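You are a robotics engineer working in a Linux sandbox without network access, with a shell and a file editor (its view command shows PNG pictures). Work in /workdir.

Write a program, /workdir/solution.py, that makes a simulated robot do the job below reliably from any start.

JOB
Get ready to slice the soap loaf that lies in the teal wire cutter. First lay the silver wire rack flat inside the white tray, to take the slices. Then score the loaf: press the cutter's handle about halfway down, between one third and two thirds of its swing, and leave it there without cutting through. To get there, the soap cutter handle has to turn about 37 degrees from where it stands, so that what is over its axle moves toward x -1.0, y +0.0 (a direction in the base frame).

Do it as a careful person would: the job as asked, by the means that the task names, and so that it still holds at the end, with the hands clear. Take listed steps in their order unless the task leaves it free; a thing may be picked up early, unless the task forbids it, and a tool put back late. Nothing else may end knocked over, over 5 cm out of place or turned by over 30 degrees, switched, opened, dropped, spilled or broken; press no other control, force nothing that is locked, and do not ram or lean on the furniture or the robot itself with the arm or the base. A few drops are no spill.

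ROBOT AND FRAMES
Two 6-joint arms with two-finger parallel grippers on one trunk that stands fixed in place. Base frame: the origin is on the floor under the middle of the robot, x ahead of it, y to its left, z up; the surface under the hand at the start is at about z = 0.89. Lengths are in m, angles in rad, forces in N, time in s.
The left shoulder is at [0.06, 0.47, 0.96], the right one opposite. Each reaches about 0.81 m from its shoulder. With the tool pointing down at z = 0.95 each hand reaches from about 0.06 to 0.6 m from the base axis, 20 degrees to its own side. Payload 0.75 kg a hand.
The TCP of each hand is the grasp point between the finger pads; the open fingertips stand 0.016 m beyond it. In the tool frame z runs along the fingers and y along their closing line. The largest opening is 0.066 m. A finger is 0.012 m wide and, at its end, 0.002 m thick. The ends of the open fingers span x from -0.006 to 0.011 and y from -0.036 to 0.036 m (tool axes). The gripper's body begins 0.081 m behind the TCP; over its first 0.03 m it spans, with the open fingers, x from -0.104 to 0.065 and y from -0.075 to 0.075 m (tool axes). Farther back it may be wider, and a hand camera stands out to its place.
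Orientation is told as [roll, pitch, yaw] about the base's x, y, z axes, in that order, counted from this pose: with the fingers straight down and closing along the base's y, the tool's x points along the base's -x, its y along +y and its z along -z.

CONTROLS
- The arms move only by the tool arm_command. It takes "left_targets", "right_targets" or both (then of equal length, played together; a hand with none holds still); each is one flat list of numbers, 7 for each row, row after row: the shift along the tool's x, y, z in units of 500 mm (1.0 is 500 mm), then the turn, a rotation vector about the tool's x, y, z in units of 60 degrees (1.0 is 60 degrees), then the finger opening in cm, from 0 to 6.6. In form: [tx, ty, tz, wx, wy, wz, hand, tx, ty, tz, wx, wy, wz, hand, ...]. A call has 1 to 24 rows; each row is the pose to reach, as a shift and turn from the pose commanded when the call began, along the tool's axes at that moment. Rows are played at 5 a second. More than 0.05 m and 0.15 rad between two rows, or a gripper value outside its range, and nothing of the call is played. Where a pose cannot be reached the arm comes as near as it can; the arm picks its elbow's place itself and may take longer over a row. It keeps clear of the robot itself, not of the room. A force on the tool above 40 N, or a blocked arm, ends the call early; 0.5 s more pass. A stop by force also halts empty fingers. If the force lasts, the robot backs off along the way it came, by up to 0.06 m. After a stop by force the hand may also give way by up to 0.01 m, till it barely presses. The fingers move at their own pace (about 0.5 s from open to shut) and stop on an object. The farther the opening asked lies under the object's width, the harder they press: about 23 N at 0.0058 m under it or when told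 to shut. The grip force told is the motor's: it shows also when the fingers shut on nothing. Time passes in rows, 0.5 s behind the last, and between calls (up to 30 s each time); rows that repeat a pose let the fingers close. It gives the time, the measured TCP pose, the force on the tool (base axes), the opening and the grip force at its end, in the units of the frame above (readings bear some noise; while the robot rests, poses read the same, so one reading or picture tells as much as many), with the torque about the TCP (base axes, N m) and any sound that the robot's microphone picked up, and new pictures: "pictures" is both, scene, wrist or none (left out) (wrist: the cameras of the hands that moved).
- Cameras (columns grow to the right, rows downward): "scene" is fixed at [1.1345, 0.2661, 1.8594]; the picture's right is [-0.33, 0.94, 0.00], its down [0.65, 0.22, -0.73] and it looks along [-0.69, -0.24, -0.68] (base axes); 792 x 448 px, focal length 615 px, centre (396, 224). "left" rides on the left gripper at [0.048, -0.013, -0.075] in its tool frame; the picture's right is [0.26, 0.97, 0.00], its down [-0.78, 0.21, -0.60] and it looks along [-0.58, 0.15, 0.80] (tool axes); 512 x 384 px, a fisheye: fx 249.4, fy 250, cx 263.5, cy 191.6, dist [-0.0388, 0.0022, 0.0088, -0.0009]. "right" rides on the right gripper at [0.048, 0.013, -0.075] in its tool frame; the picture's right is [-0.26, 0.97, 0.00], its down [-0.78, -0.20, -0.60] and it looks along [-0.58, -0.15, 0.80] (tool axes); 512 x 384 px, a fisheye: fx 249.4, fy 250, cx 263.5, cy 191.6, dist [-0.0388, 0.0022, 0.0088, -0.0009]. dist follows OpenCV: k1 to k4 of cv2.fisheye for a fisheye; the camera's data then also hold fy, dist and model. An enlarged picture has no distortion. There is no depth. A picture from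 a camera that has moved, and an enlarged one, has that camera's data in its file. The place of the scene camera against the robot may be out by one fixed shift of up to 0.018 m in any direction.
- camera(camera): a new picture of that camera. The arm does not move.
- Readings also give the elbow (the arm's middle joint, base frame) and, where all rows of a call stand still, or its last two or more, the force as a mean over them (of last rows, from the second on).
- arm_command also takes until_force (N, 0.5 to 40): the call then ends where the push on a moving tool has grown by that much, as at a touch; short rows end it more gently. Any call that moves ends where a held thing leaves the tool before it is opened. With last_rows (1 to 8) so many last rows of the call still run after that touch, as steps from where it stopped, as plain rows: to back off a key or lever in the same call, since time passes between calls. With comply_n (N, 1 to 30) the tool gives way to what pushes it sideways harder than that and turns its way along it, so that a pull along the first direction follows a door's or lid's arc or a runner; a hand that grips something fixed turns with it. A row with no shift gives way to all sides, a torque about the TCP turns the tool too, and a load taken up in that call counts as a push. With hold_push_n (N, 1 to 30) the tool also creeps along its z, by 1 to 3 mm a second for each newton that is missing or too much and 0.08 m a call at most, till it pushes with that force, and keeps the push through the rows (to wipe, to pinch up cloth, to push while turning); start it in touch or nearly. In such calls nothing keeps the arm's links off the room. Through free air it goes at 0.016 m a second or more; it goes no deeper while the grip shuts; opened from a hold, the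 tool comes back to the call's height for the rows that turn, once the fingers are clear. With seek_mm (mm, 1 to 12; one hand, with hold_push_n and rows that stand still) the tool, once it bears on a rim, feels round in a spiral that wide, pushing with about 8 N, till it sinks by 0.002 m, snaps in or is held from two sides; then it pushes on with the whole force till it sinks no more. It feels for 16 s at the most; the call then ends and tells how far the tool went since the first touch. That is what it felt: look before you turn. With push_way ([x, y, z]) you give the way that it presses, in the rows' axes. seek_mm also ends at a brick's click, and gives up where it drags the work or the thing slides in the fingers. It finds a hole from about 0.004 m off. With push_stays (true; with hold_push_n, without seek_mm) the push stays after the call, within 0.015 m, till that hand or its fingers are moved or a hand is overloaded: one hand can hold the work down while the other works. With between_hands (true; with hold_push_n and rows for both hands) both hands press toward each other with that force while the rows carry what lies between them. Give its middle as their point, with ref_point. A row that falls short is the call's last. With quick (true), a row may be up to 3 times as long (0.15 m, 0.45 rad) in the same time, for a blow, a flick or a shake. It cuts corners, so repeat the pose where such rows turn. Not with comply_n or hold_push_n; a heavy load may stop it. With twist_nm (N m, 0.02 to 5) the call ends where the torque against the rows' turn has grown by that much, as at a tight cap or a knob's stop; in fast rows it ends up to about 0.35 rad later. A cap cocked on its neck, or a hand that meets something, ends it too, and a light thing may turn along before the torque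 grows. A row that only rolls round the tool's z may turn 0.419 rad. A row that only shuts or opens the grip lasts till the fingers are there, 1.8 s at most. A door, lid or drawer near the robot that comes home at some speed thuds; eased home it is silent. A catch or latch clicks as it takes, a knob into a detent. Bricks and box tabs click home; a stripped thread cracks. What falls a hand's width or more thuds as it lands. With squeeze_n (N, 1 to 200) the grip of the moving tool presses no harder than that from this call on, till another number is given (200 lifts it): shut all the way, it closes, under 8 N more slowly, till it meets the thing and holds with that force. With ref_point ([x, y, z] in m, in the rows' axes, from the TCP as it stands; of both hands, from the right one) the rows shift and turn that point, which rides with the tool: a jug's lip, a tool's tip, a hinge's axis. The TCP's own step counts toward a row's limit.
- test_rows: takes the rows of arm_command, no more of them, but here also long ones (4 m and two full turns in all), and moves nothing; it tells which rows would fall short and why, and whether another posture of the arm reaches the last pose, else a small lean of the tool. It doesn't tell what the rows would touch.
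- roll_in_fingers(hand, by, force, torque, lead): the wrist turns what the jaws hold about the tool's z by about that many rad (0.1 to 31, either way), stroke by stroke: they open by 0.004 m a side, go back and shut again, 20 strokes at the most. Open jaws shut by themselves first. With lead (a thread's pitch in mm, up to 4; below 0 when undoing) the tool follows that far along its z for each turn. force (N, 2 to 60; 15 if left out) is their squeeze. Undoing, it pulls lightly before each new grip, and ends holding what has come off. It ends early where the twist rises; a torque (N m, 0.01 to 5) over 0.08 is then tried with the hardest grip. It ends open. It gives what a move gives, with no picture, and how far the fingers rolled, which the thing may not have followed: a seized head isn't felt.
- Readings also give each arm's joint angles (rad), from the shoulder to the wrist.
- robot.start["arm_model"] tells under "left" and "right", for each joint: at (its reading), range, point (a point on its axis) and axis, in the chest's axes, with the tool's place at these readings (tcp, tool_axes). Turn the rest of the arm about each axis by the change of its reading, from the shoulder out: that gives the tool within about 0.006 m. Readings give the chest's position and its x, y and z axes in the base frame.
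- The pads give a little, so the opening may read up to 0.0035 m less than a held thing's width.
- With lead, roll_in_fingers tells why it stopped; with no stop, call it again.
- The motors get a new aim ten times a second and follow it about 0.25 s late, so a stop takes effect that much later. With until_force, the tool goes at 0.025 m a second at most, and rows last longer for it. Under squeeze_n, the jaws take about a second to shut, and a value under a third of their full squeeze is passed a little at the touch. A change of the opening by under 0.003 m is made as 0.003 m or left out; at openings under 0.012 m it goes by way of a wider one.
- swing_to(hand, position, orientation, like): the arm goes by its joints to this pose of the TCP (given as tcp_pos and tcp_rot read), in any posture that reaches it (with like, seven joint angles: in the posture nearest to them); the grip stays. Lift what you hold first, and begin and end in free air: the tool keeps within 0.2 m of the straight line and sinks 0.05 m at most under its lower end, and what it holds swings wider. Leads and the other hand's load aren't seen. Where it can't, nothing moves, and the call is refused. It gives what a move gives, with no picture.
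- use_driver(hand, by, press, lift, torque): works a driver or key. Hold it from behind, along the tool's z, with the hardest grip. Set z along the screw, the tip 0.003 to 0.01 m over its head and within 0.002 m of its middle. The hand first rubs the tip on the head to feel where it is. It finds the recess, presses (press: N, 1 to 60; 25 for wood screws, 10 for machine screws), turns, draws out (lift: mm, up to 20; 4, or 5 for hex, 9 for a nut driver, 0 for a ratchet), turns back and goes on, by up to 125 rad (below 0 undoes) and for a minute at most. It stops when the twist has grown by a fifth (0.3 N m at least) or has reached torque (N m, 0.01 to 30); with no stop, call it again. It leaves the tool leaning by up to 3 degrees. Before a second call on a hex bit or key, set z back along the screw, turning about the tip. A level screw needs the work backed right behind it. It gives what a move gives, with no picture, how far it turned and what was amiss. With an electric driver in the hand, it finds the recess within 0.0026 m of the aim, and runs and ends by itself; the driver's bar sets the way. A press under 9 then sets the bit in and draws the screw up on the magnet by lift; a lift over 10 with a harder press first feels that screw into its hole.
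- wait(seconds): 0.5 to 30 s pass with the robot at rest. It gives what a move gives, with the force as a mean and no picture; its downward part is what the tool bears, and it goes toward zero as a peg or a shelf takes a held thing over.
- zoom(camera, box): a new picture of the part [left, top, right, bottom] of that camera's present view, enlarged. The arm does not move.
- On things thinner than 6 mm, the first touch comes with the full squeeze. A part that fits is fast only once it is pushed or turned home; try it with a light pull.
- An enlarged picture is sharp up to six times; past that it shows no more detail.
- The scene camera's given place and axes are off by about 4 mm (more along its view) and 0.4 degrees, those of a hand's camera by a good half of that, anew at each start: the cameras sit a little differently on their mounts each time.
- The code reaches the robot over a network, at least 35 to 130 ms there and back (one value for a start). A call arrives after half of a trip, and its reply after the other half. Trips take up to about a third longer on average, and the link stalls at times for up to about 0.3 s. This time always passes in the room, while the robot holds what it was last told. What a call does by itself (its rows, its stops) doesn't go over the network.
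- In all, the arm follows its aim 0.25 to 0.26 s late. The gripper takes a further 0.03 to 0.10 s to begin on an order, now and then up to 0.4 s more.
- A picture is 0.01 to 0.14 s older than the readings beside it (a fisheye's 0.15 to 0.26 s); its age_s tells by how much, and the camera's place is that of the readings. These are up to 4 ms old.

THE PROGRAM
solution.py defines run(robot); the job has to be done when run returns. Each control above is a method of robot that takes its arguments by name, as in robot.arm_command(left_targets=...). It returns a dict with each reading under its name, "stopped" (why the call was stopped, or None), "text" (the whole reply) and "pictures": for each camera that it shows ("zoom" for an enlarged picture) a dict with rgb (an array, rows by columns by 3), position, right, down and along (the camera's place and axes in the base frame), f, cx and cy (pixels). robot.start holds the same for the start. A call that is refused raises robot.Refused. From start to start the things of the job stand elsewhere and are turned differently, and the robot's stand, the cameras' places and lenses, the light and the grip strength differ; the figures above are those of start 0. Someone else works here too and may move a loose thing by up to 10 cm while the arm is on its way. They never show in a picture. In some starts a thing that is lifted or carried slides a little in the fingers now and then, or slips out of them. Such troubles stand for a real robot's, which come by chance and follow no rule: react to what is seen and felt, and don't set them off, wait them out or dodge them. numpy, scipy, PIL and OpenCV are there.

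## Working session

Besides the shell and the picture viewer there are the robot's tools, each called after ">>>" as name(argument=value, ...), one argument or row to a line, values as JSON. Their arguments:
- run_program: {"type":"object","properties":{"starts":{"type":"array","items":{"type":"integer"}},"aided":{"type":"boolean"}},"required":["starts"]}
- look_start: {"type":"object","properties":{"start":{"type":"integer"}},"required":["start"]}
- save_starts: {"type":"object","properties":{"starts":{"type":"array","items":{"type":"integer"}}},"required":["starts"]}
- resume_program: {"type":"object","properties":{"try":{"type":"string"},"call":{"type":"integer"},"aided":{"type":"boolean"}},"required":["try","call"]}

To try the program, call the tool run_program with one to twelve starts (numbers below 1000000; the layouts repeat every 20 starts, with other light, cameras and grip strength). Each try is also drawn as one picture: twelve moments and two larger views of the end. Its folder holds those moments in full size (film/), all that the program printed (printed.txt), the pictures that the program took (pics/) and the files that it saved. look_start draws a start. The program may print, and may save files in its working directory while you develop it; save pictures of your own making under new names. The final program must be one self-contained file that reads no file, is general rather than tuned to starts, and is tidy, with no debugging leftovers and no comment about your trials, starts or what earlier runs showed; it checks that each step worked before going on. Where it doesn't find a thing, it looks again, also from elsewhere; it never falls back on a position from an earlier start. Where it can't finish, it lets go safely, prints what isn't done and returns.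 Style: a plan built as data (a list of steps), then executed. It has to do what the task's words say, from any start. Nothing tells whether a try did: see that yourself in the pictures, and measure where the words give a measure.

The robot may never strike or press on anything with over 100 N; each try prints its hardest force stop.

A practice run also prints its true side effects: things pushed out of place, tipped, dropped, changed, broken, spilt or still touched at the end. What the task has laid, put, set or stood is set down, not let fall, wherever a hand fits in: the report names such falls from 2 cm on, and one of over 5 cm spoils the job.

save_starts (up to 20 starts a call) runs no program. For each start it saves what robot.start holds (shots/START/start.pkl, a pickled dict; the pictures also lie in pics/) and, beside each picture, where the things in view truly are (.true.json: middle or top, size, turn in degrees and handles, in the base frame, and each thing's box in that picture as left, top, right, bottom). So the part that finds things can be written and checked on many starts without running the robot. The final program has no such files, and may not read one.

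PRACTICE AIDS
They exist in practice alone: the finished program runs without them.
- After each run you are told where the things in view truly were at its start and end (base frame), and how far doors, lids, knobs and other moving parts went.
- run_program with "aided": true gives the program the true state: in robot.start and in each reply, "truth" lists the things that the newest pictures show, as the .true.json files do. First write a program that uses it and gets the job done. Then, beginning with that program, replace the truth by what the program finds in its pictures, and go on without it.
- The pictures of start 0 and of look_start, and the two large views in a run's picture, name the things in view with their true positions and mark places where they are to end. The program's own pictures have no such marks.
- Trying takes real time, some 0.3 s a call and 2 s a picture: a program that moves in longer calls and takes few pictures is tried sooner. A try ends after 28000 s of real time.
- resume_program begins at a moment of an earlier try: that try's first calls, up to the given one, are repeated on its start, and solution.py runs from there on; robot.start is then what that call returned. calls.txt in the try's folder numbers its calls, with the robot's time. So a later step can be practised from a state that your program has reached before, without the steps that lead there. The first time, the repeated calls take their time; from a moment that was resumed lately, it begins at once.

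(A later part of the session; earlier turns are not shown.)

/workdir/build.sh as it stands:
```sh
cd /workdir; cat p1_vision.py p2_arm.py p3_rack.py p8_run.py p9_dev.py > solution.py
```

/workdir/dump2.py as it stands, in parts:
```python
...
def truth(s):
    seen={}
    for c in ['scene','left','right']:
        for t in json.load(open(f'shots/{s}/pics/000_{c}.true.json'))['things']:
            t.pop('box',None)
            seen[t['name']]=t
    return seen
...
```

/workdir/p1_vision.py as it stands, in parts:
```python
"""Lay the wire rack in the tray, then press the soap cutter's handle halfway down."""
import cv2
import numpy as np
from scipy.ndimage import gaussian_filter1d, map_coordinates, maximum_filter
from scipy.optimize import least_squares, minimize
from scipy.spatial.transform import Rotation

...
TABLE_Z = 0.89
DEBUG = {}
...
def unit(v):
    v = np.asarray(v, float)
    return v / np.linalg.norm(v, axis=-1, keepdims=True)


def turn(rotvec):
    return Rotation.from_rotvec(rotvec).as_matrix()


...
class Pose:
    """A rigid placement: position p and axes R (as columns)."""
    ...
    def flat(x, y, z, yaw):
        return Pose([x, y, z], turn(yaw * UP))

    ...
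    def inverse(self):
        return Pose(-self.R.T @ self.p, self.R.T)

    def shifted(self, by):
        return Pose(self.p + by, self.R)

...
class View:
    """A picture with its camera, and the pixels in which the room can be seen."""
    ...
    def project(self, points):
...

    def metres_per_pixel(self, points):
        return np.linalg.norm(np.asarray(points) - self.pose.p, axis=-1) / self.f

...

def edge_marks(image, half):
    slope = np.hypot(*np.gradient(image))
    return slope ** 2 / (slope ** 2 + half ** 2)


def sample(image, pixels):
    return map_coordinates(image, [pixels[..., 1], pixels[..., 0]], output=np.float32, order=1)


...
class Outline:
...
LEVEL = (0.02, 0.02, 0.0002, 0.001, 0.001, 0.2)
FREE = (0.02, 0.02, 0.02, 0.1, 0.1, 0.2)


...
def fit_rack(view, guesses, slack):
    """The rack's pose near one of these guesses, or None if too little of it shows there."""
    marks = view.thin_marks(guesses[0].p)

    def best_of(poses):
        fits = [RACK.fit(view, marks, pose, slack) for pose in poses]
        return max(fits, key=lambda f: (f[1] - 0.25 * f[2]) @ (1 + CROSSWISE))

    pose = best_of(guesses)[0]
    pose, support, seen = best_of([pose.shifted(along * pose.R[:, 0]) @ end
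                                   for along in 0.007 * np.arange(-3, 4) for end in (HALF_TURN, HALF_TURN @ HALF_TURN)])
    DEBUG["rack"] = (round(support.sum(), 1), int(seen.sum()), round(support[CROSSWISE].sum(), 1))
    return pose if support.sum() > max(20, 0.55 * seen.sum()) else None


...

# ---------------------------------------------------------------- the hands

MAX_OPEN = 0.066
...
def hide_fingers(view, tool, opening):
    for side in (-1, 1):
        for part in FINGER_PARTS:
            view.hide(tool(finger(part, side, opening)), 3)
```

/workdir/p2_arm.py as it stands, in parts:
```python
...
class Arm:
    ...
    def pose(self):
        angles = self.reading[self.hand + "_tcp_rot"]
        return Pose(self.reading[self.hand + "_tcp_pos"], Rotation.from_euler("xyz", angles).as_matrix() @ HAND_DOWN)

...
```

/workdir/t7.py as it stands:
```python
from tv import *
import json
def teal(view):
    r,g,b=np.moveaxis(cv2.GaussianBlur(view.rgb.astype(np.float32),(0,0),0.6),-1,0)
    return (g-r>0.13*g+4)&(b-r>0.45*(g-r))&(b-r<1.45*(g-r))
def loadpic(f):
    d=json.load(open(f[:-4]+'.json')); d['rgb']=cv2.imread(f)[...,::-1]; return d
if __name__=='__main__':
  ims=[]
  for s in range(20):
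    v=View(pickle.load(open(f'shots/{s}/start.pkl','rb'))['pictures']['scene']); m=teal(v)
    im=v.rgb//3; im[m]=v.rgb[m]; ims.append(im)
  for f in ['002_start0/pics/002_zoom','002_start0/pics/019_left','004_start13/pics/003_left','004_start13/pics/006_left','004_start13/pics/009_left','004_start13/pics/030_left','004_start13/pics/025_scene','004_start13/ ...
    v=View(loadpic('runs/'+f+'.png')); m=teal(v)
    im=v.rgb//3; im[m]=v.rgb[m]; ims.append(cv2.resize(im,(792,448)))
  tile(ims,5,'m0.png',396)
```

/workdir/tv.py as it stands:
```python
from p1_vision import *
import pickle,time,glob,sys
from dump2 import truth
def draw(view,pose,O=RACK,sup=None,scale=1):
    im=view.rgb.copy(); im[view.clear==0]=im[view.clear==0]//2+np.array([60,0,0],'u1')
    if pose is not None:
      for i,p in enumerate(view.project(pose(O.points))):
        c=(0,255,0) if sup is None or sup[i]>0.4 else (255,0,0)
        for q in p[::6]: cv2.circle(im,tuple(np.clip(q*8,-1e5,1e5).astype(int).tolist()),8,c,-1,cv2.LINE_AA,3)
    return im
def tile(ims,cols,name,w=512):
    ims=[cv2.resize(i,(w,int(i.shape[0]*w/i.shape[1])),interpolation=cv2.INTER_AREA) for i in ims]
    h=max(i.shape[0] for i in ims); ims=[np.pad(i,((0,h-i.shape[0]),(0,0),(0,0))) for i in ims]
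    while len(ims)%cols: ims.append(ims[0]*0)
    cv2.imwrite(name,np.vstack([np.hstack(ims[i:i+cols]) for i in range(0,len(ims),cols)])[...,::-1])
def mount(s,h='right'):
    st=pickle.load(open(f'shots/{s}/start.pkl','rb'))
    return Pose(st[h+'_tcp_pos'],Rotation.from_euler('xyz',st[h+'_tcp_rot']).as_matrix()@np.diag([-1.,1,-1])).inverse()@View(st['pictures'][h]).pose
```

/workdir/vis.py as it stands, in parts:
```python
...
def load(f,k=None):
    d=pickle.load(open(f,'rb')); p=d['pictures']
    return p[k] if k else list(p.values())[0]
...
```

View /workdir/m0.png

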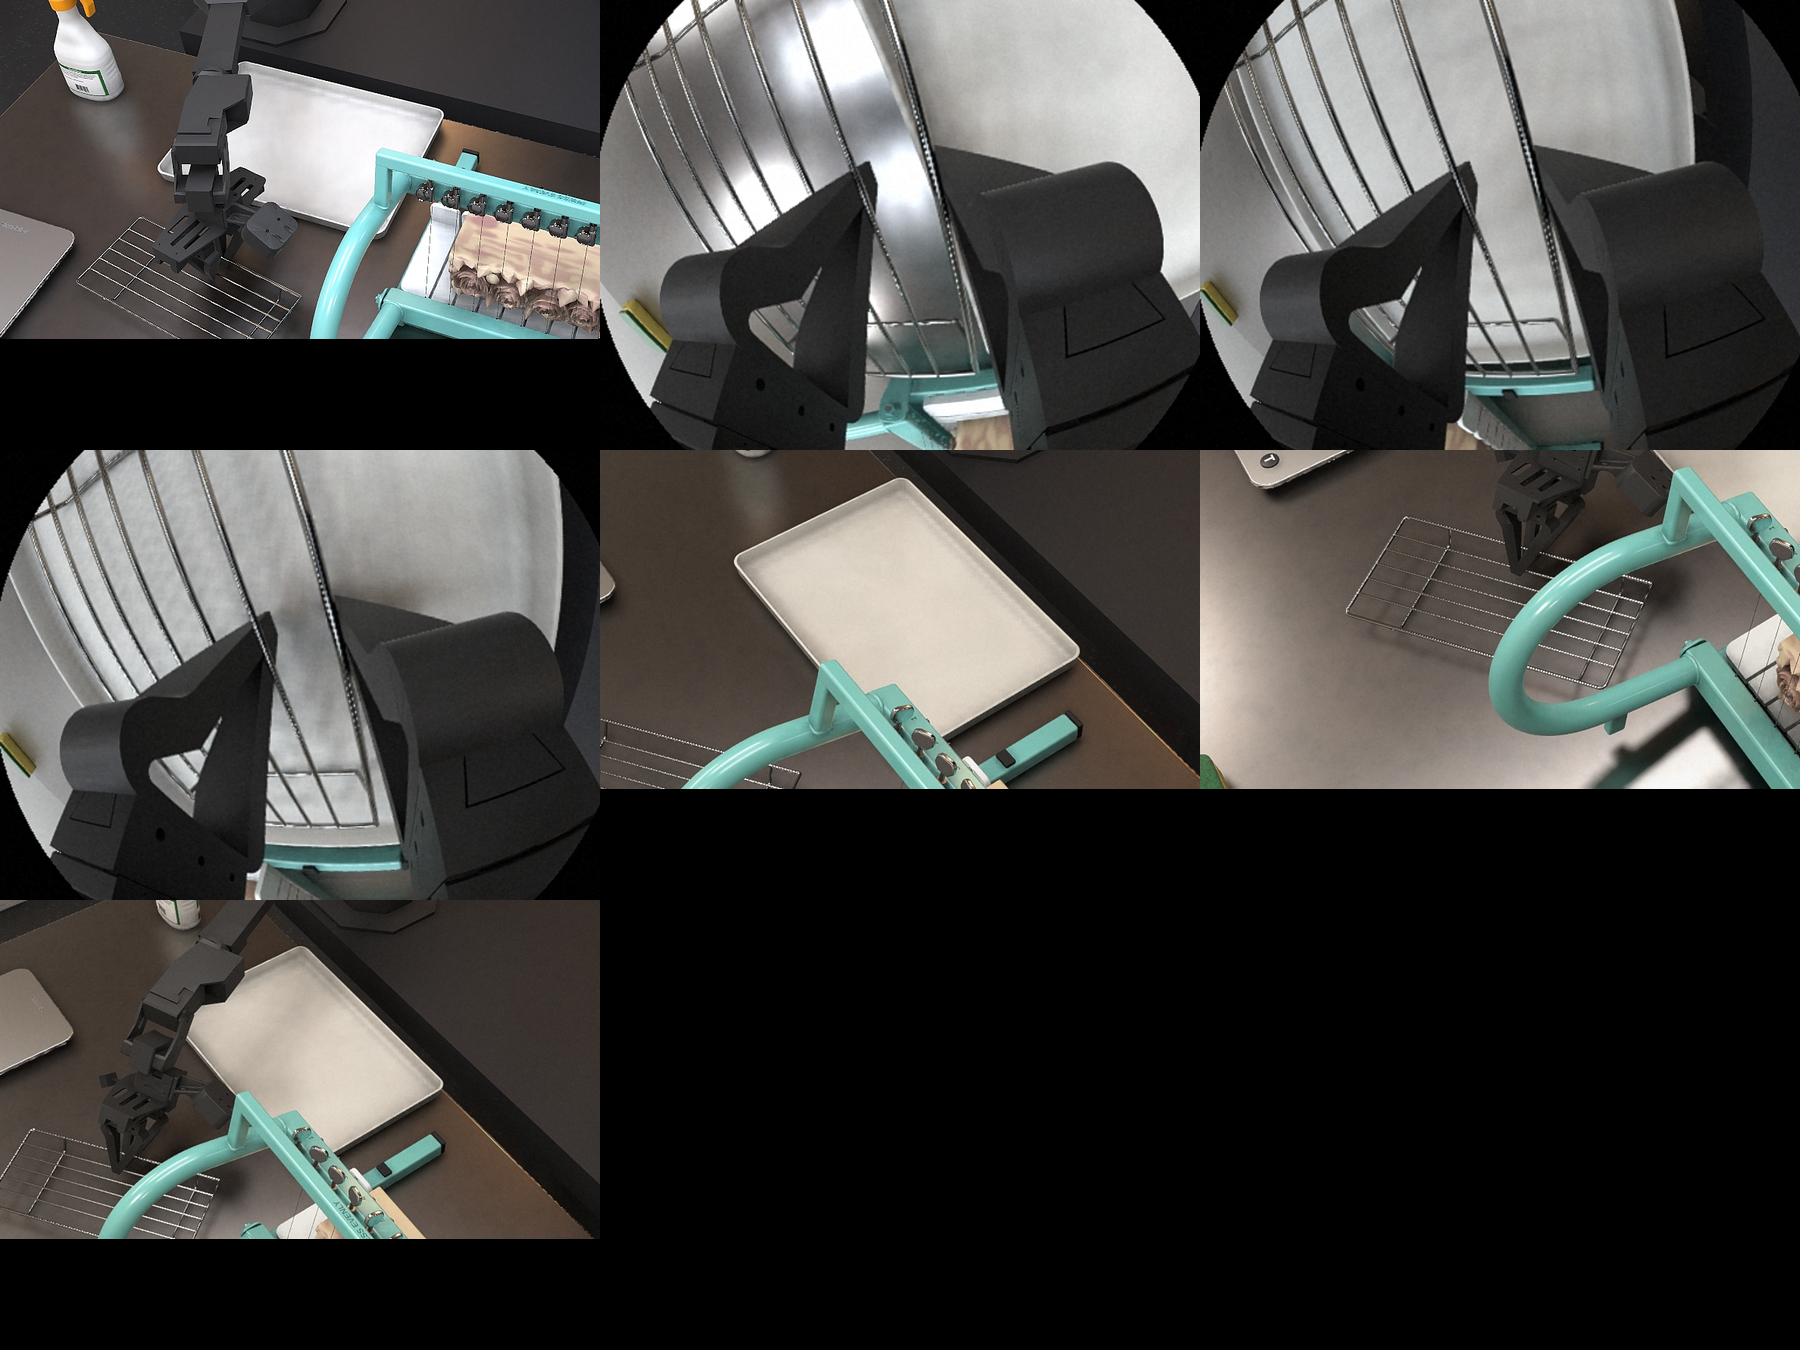

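```bash
cd /workdir && python - <<'EOF'
s=open('p1_vision.py').read()
s=s.replace('''    def metres_per_pixel(self, points):''','''    def rays(self, pixels):
        xy = (pixels - [self.data["cx"], self.data["cy"]]) / [self.f, self.data.get("fy", self.f)]
        ahead = np.ones(len(xy))
        if self.fisheye:
            t = r = np.linalg.norm(xy, axis=1) + 1e-9
            for _ in range(5):
                t = r / np.polyval([*self.data["dist"][::-1], 1], t ** 2)
            ahead = r / np.tan(t)
        return unit(np.column_stack([xy, ahead])) @ self.pose.R.T

    def metres_per_pixel(self, points):''')
s=s.replace('''

def edge_marks(image, half):''','''
    def teal(self):
        r, g, b = np.moveaxis(cv2.GaussianBlur(self.rgb.astype(np.float32), (0, 0), 0.6), -1, 0)
        hue = (g - r > 0.13 * g + 4) & (b - r > 0.45 * (g - r)) & (b - r < 1.45 * (g - r))
        return (hue & (g > (50 if self.fisheye else 95))).astype(np.float32)


def edge_marks(image, half):''')
s=s.replace('''# ---------------------------------------------------------------- the hands
''','''# ---------------------------------------------------------------- the cutter

class Rods:
    """A frame of rods, each with its two ends, its round radius and the half sizes of its square section."""

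    def __init__(self, rods):
        self.start, self.end, self.radius, self.half = (np.array(column, float) for column in zip(*rods))
        self.points = np.concatenate([np.linspace(a, b, 1 + int(np.linalg.norm(b - a) / 0.025), endpoint=False)
                                      for a, b in zip(self.start, self.end)])

    def gaps(self, pose, eye, rays):
        """By what angle each ray from eye passes the frame's contour; below zero inside it."""
        a, e, rays = self.start - pose.inverse()(eye), self.end - self.start, rays @ pose.R
        on_a, on_e = rays @ a.T, rays @ e.T
        share = np.clip((on_a * on_e - (a * e).sum(1)) / np.maximum((e * e).sum(1) - on_e ** 2, 1e-12), 0, 1)
        depth = on_a + share * on_e
        miss = a + share[..., None] * e - depth[..., None] * rays[:, None]
        distance = np.linalg.norm(miss, axis=-1) + 1e-9
        gap = distance - self.radius - (np.abs(miss) * self.half).sum(-1) / distance
        return np.where(depth > 0.02, gap / np.maximum(depth, 0.02), 1).min(1)


# The cutter's frame: y along the axle, origin in its middle. The handle is given shut; it opens about +y.
AXLE_Z = TABLE_Z + 0.041
SWING = np.radians(74)
BAR = np.array([-0.2444, 0, 0.069])
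HOOP = [(-0.001, 0.01), *[(0.0907 * np.cos(a) - 0.092, 0.0907 * np.sin(a) + 0.099) for a in np.linspace(0, np.pi, 9)],
        (-0.183, 0.01)]
HANDLE = Rods(
    [([x, -0.171, z], [x, 0.171, z], 0, half) for x, z, half in
     [(BAR[0], BAR[2], (0.0064, 0.003, 0.0064)), (-0.188, 0, (0.0024, 0.01, 0.0122)), (0, 0, (0.013, 0.015, 0.012))]]
    + [([BAR[0], y, BAR[2]], [-0.205, y, 0.066], 0, [0.004] * 3) for y in (-0.1723, 0.1723)]
    + [([a[0], y, a[1]], [b[0], y, b[1]], 0.0122, [0] * 3) for a, b in zip(HOOP, HOOP[1:]) for y in (-0.1723, 0.1723)])
RAILS = Rods([([-0.255, y, -0.028], [0, y, -0.028], 0, (0.007, 0.007, 0.0045)) for y in (-0.181, 0.181)])
# Slack in x, y, z, the three turns and the handle's angle.
STANDING = (0.03, 0.03, 0.01, 0.006, 0.006, 0.1, 0.2)
FROM_HAND = (0.02, 0.02, 0.02, 0.06, 0.06, 0.06, 0.005)


class Cutter:
    """The cutter's pose and the angle by which its handle stands open."""

    def __init__(self, pose, angle):
        self.pose, self.angle = pose, angle

    @property
    def handle(self):
        return self.pose @ Pose([0, 0, 0], turn([0, self.angle, 0]))

    @property
    def points(self):
        return np.r_[self.handle(HANDLE.points), self.pose(RAILS.points)]

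    def nudged(self, seven):
        return Cutter(self.pose.nudged(seven[:6]), self.angle + seven[6])

    def gaps(self, view, rays):
        return np.minimum(HANDLE.gaps(self.handle, view.pose.p, rays), RAILS.gaps(self.pose, view.pose.p, rays))

    def distance(self, points):
        """How far the nearest of these points is from the ground that the cutter covers."""
        local = self.pose.inverse()(points)[..., :2]
        return np.linalg.norm(np.maximum(np.abs(local - [-0.04, 0]) - [0.23, 0.2], 0), axis=-1).min()


def search_cutter(view, guesses, shifts, slack):
    """The cutter, looked for at each guess moved by each shift, or None."""
    teal = view.teal()
    coarse = 0.008 / np.linalg.norm(guesses[0].handle(BAR) - view.pose.p)
    blurred = cv2.GaussianBlur(teal, (0, 0), coarse * view.f / 2) * view.clear
    found = []
    for guess in guesses:
        rating = sample(blurred, view.project(guess.points + shifts[:, None])).mean(1)
        found += [(rating[k], Cutter(guess.pose.shifted(shifts[k]), guess.angle)) for k in np.argsort(-rating)[:5]]

    contour = np.concatenate([np.argwhere((np.roll(teal, -1, axis) != teal) & (view.clear > 0)) + 0.5 * np.eye(2)[axis]
                              for axis in (0, 1)])
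    if len(contour) < 300:
        return None
    rays = view.rays(contour[np.linspace(0, len(contour) - 1, 500).astype(int), ::-1])
    fine, firm = max(coarse / 5, 1.2 / view.f), np.diag(1 / np.square(slack))
    best, most = None, 0.45
    for _, guess in sorted(found, key=lambda f: -f[0])[:5]:
        total = np.zeros(7)
        for width in np.geomspace(1.5 * coarse, fine, 14):
            gaps = guess.nudged(total).gaps(view, rays)
            slope = np.column_stack([guess.nudged(total + d).gaps(view, rays) - gaps for d in 1e-5 * np.eye(7)]) / 1e-5
            weight = (np.abs(slope).max(1) < 200) / (1 + (gaps / width) ** 2) ** 2 / (3 * fine) ** 2
            total -= np.linalg.solve(slope.T @ (weight[:, None] * slope) + firm, slope.T @ (weight * gaps) + firm @ total)
        cutter = guess.nudged(total)
        support = np.exp(-0.5 * (cutter.gaps(view, rays) / fine) ** 2).mean()
        if support > most:
            best, most = cutter, support
            DEBUG["cutter"] = round(support, 2)
    return best


def grid(x, y, z):
    return np.stack(np.meshgrid(x, y, z), -1).reshape(-1, 3)


# ---------------------------------------------------------------- the hands
''')
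s=s.replace('from scipy.optimize import least_squares, minimize\n','')
open('p1_vision.py','w').write(s)
EOF
cat > t9.py <<'EOF'
from t7 import *
def show(c): return c and (c.pose.p.round(4).tolist(), np.degrees(Rotation.from_matrix(c.pose.R).as_rotvec()).round(1).tolist(), round(np.degrees(c.angle),1), c.handle(BAR).round(4).tolist(), DEBUG['cutter'])
def scene(v):
    return search_cutter(v,[Cutter(Pose.flat(0.6,0.15,AXLE_Z,y),a*SWING) for y in np.radians(np.arange(-30,31,10)) for a in (1,0.75,0.5)],grid(np.arange(-.2,.21,.02),np.arange(-.4,.41,.02),[0]),STANDING)
if __name__=='__main__':
  for s in range(20):
    v=View(pickle.load(open(f'shots/{s}/start.pkl','rb'))['pictures']['scene']); t=time.time()
    print(s,truth(s)['soap cutter handle']['pivot'][1],show(scene(v)),round(time.time()-t,1))
  for k,a in zip((2,11,14,16,18,20,22,24,32),(74,74,68.9,62.3,56.2,49.6,43.7,37.8,38)):
    print(a,show(scene(View(loadpic(f'runs/004_start13/pics/{k:03d}_scene.png')))))
  rng=np.random.default_rng(0)
  for f,a,w in [('003',74,.066),('006',74,.066),('009',74,.05),('012',74,.0185),('026',37.8,.0134),('030',38,.05)]:
    v=View(loadpic(f'runs/004_start13/pics/{f}_left.png')); hide_fingers(v,v.pose@mount(13,'left').inverse(),w)
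    for i in range(4):
        e=rng.uniform(-.02,.02,3); t=time.time(); r=0.008*np.arange(-5,6)
        print(f,show(search_cutter(v,[Cutter(Pose.flat(*(e+[.6,.1,.931]),0),np.radians(a))],grid(r,[-.02,0,.02],r),FROM_HAND)),round(time.time()-t,1))
EOF
python t9.py 2>&1 | sed 's/np.float64//g'
```

```text
0 0.15 ([0.6054, 0.1476, 0.9228], [0.0, -0.0, 0.4], (75.8), [0.6125, 0.1476, 1.1766], (0.55)) 0.7
1 0.1 ([0.6068, 0.0916, 0.9274], [-0.0, -0.0, 0.0], (73.2), [0.6021, 0.0917, 1.1813], (0.74)) 0.6
2 0.1 ([0.585, 0.1015, 0.9259], [0.1, 0.0, 0.2], (74.6), [0.5864, 0.1009, 1.1798], (0.77)) 0.7
3 0.2 ([0.598, 0.1886, 0.9297], [0.0, 0.0, 0.4], (74.1), [0.5975, 0.1885, 1.1836], (0.79)) 0.6
4 0.1 ([0.5981, 0.1061, 0.9265], [0.1, 0.0, -0.2], (74.0), [0.597, 0.1056, 1.1805], (0.78)) 0.6
5 0.2 ([0.6008, 0.1924, 0.9285], [-0.0, 0.0, 0.5], (73.8), [0.5989, 0.1925, 1.1824], (0.68)) 0.6
6 0.25 ([0.6151, 0.2498, 0.9304], [0.1, 0.0, 0.1], (74.2), [0.6153, 0.2493, 1.1844], (0.62)) 0.6
7 0.1 ([0.6085, 0.0877, 0.9295], [-0.1, -0.0, 0.2], (73.7), [0.6059, 0.0882, 1.1834], (0.49)) 0.6
8 0.15 ([0.6028, 0.144, 0.9306], [-0.0, -0.0, 0.2], (74.5), [0.6038, 0.1441, 1.1845], (0.79)) 0.6
9 0.1 ([0.6035, 0.1023, 0.9377], [0.1, 0.0, -0.1], (74.4), [0.6044, 0.1018, 1.1916], (0.75)) 0.6
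10 0.15 ([0.6047, 0.1375, 0.9314], [0.0, 0.0, -0.2], (74.6), [0.6065, 0.1373, 1.1854], (0.78)) 0.6
11 0.2 ([0.5904, 0.1957, 0.926], [0.1, 0.0, 0.6], (74.7), [0.5922, 0.1955, 1.1799], (0.69)) 0.6
12 0.1 ([0.5998, 0.0994, 0.9273], [-0.0, -0.0, 0.3], (73.9), [0.5982, 0.0995, 1.1812], (0.7)) 0.6
13 0.1 ([0.5927, 0.0851, 0.9335], [-0.1, 0.0, 0.5], (74.6), [0.5943, 0.0855, 1.1874], (0.75)) 0.6
14 0.1 ([0.611, 0.1083, 0.9282], [0.1, -0.0, 0.1], (74.1), [0.6102, 0.1077, 1.1821], (0.67)) 0.6
15 0.1 ([0.5851, 0.1022, 0.9273], [-0.0, 0.0, -0.2], (76.0), [0.593, 0.1022, 1.1812], (0.51)) 0.6
16 0.1 ([0.5978, 0.1016, 0.9306], [0.1, 0.0, 0.3], (74.5), [0.599, 0.1011, 1.1845], (0.74)) 0.6
17 0.15 ([0.6138, 0.1538, 0.9327], [0.1, 0.0, 0.3], (73.6), [0.6108, 0.1534, 1.1867], (0.57)) 0.6
18 0.2 ([0.605, 0.1959, 0.9294], [0.1, -0.0, 0.7], (74.2), [0.6048, 0.1955, 1.1834], (0.69)) 0.6
19 0.1 ([0.5965, 0.0988, 0.928], [-0.3, 0.0, -0.2], (74.7), [0.5988, 0.1, 1.182], (0.5)) 0.6
74 ([0.5927, 0.0858, 0.9329], [-0.0, 0.0, 0.3], (74.6), [0.5942, 0.086, 1.1869], (0.76))
74 ([0.5926, 0.0853, 0.9331], [-0.0, -0.0, 0.4], (74.7), [0.5948, 0.0855, 1.187], (0.74))
68.9 ([0.592, 0.0853, 0.9332], [-0.1, -0.0, 0.5], (69.9), [0.5728, 0.0857, 1.1865], (0.77))
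62.3 ([0.5931, 0.0842, 0.9337], [-0.1, 0.0, 0.1], (62.4), [0.5412, 0.0843, 1.1822], (0.79))
56.2 ([0.5929, 0.083, 0.9349], [-0.1, 0.0, 0.2], (56.8), [0.5167, 0.0833, 1.1772], (0.78))
49.6 ([0.592, 0.0859, 0.9319], [-0.1, 0.0, 0.2], (50.3), [0.489, 0.0857, 1.164], (0.79))
43.7 ([0.5931, 0.0842, 0.9341], [-0.1, 0.0, 0.1], (44.4), [0.4667, 0.0841, 1.1545], (0.77))
37.8 ([0.5943, 0.0847, 0.934], [-0.1, 0.0, 0.3], (37.7), [0.4432, 0.0841, 1.1382], (0.76))
38 ([0.5944, 0.0847, 0.9333], [-0.1, -0.0, 0.3], (37.7), [0.4432, 0.0845, 1.1373], (0.77))
003 ([0.606, 0.1005, 0.9261], [-2.1, -0.4, 2.6], (74.0), [0.6027, 0.1099, 1.1798], (0.47)) 0.5
003 ([0.6062, 0.1005, 0.9257], [-2.3, -0.4, 2.5], (74.0), [0.6032, 0.1104, 1.1794], (0.51)) 0.5
003 ([0.606, 0.0995, 0.9257], [-2.1, -0.3, 2.7], (74.0), [0.6032, 0.1086, 1.1795], (0.49)) 0.5
003 ([0.6057, 0.1002, 0.9261], [-2.1, -0.4, 2.7], (74.0), [0.6028, 0.1092, 1.1799], (0.48)) 0.5
006 ([0.5909, 0.0949, 0.9284], [-1.5, 3.2, 3.5], (74.0), [0.6037, 0.102, 1.1819], (0.6)) 0.5
006 ([0.5904, 0.097, 0.9285], [-1.8, 3.2, 3.2], (74.0), [0.6033, 0.1052, 1.182], (0.63)) 0.5
006 ([0.5916, 0.0945, 0.9284], [-1.5, 3.0, 3.5], (74.0), [0.6037, 0.1013, 1.182], (0.61)) 0.5
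006 ([0.591, 0.0957, 0.9284], [-1.6, 3.1, 3.4], (74.0), [0.6035, 0.1031, 1.1819], (0.63)) 0.5
009 None 0.5
009 None 0.5
009 None 0.5
009 None 0.5
012 ([0.5915, 0.0945, 0.9289], [-1.9, 3.2, 2.9], (74.0), [0.6044, 0.1031, 1.1824], (0.49)) 0.5
012 ([0.5914, 0.0938, 0.9291], [-1.8, 3.3, 3.2], (74.0), [0.6046, 0.102, 1.1826], (0.48)) 0.5
012 ([0.5915, 0.0931, 0.9289], [-1.7, 3.3, 3.2], (74.0), [0.6049, 0.1012, 1.1823], (0.46)) 0.5
012 None 0.5
026 ([0.5935, 0.1081, 0.9229], [-1.8, 2.7, 1.9], (37.8), [0.4525, 0.1098, 1.1341], (0.5)) 0.5
026 ([0.5934, 0.104, 0.9219], [-1.7, 3.0, 2.4], (37.8), [0.4537, 0.1041, 1.134], (0.5)) 0.5
026 None 0.5
026 None 0.5
030 ([0.5964, 0.1089, 0.9206], [-1.7, 2.9, 2.9], (38.0), [0.4567, 0.1079, 1.1327], (0.65)) 0.5
030 ([0.5963, 0.1093, 0.9207], [-1.8, 2.8, 2.8], (38.0), [0.4566, 0.1086, 1.1328], (0.65)) 0.5
030 ([0.5966, 0.1083, 0.9206], [-1.7, 2.8, 3.0], (38.0), [0.4569, 0.1068, 1.1327], (0.68)) 0.5
030 ([0.5963, 0.1091, 0.9206], [-1.8, 2.8, 2.9], (38.0), [0.4566, 0.1083, 1.1327], (0.67)) 0.5
```

```bash
cd /workdir && grep -rhi "short" runs/*/calls.txt runs/*/printed.txt runs/*/log.txt | cut -c1-400 | head -5; head -c 1500 runs/006_start0/calls.txt
python - <<'EOF'
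s=open('p1_vision.py').read()
s=s.replace('''    best, most = None, 0.45
    for _, guess in sorted(found, key=lambda f: -f[0])[:5]:''','''    best, most = None, 0.25
    for _, guess in sorted(found, key=lambda f: -f[0])[:5]:''')
s=s.replace('''        support = np.exp(-0.5 * (cutter.gaps(view, rays) / fine) ** 2).mean()
        if support > most:
            best, most = cutter, support
            DEBUG["cutter"] = round(support, 2)
''','''        gaps = cutter.gaps(view, rays)
        support, covered = np.exp(-0.5 * (gaps / fine) ** 2).mean(), (gaps < 2 * fine).mean()
        if support > most and covered > 0.55:
            best, most = cutter, support
            DEBUG["cutter"] = (round(support, 2), round(covered, 2))
''')
s=s.replace('''    pose = best_of(guesses)[0]
''','''    pose = best_of(guesses)[0]
    if slack is not LEVEL:
        pose = best_of([pose @ Pose([0, 0, 0], turn([roll, 0, 0])) for roll in 0.06 * np.arange(-3, 4)])[0]
''')
s=s.replace('''FREE = (0.02, 0.02, 0.02, 0.1, 0.1, 0.2)
''','''TILTED = (0.02, 0.02, 0.0005, 0.1, 0.1, 0.2)
FREE = (0.02, 0.02, 0.02, 0.1, 0.1, 0.2)
''')
s=s.replace('''import cv2
''','''from collections import namedtuple

import cv2
''',1)
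open('p1_vision.py','w').write(s)
EOF
python t9.py 2>&1 | sed 's/np.float64//g' | awk '{print $1,$(NF-2),$(NF-1)}' | tr '\n' ';'
```

```text
left hand would fall short: row 1, 2 (row 1: joint 5 at its end (1 is at the shoulder); short by 0.131 m and 0.0 rad; another posture of the arm reaches the last pose)
1 0.3 s camera
2 3.5 s zoom
3 9.1 s arm_command
4 9.1 s camera
5 12.0 s arm_command
6 12.1 s camera
7 15.9 s arm_command
8 15.9 s camera
9 19.5 s arm_command
10 19.5 s camera
11 23.4 s arm_command
12 23.4 s camera
13 26.8 s arm_command
14 26.9 s camera
15 30.6 s arm_command
16 30.6 s camera
17 32.5 s zoom
18 33.9 s zoom
19 36.2 s arm_command
20 36.3 s camera
21 39.5 s arm_command
22 39.5 s camera
23 43.5 s arm_command
24 43.5 s camera
25 48.3 s arm_command
26 48.3 s camera
27 52.1 s arm_command
28 54.0 s arm_command
29 54.1 s camera
30 57.1 s arm_command
0 ((0.55), (0.8)));1 ((0.74), (0.93)));2 ((0.77), (0.96)));3 ((0.79), (0.96)));4 ((0.78), (0.98)));5 ((0.68), (0.96)));6 ((0.62), (0.81)));7 ((0.49), (0.63)));8 ((0.79), (0.97)));9 ((0.75), (0.92)));10 ((0.78), (0.94)));11 ((0.69), (0.93)));12 ((0.7), (0.85)));13 ((0.75), (0.94)));14 ((0.67), (0.93)));15 ((0.51), (0.89)));16 ((0.74), (0.87)));17 ((0.57), (0.84)));18 ((0.69), (0.93)));19 ((0.5), (0.85)));74 1.1869], ((0.76),;74 1.187], ((0.74),;68.9 1.1865], ((0.77),;62.3 1.1822], ((0.79),;56.2 1.1772], ((0.78),;49.6 1.164], ((0.79),;43.7 1.1545], ((0.77),;37.8 1.1382], ((0.76),;38 1.1373], ((0.77),;003 ((0.47), (0.85)));003 ((0.51), (0.87)));003 ((0.49), (0.86)));003 ((0.48), (0.86)));006 ((0.6), (0.9)));006 ((0.63), (0.92)));006 ((0.61), (0.91)));006 ((0.63), (0.92)));009 ((0.44), (0.93)));009 ((0.45), (0.93)));009 ((0.44), (0.93)));009 ((0.44), (0.93)));012 ((0.49), (0.93)));012 ((0.48), (0.93)));012 ((0.46), (0.93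)));012 ((0.41), (0.85)));026 ((0.5), (0.96)));026 ((0.5), (0.96)));026 ((0.45), (0.96)));026 ((0.45), (0.96)));030 ((0.65), (0.98)));030 ((0.65), (0.98)));030 ((0.68), (0.98)));030 ((0.67), (0.98)));
```

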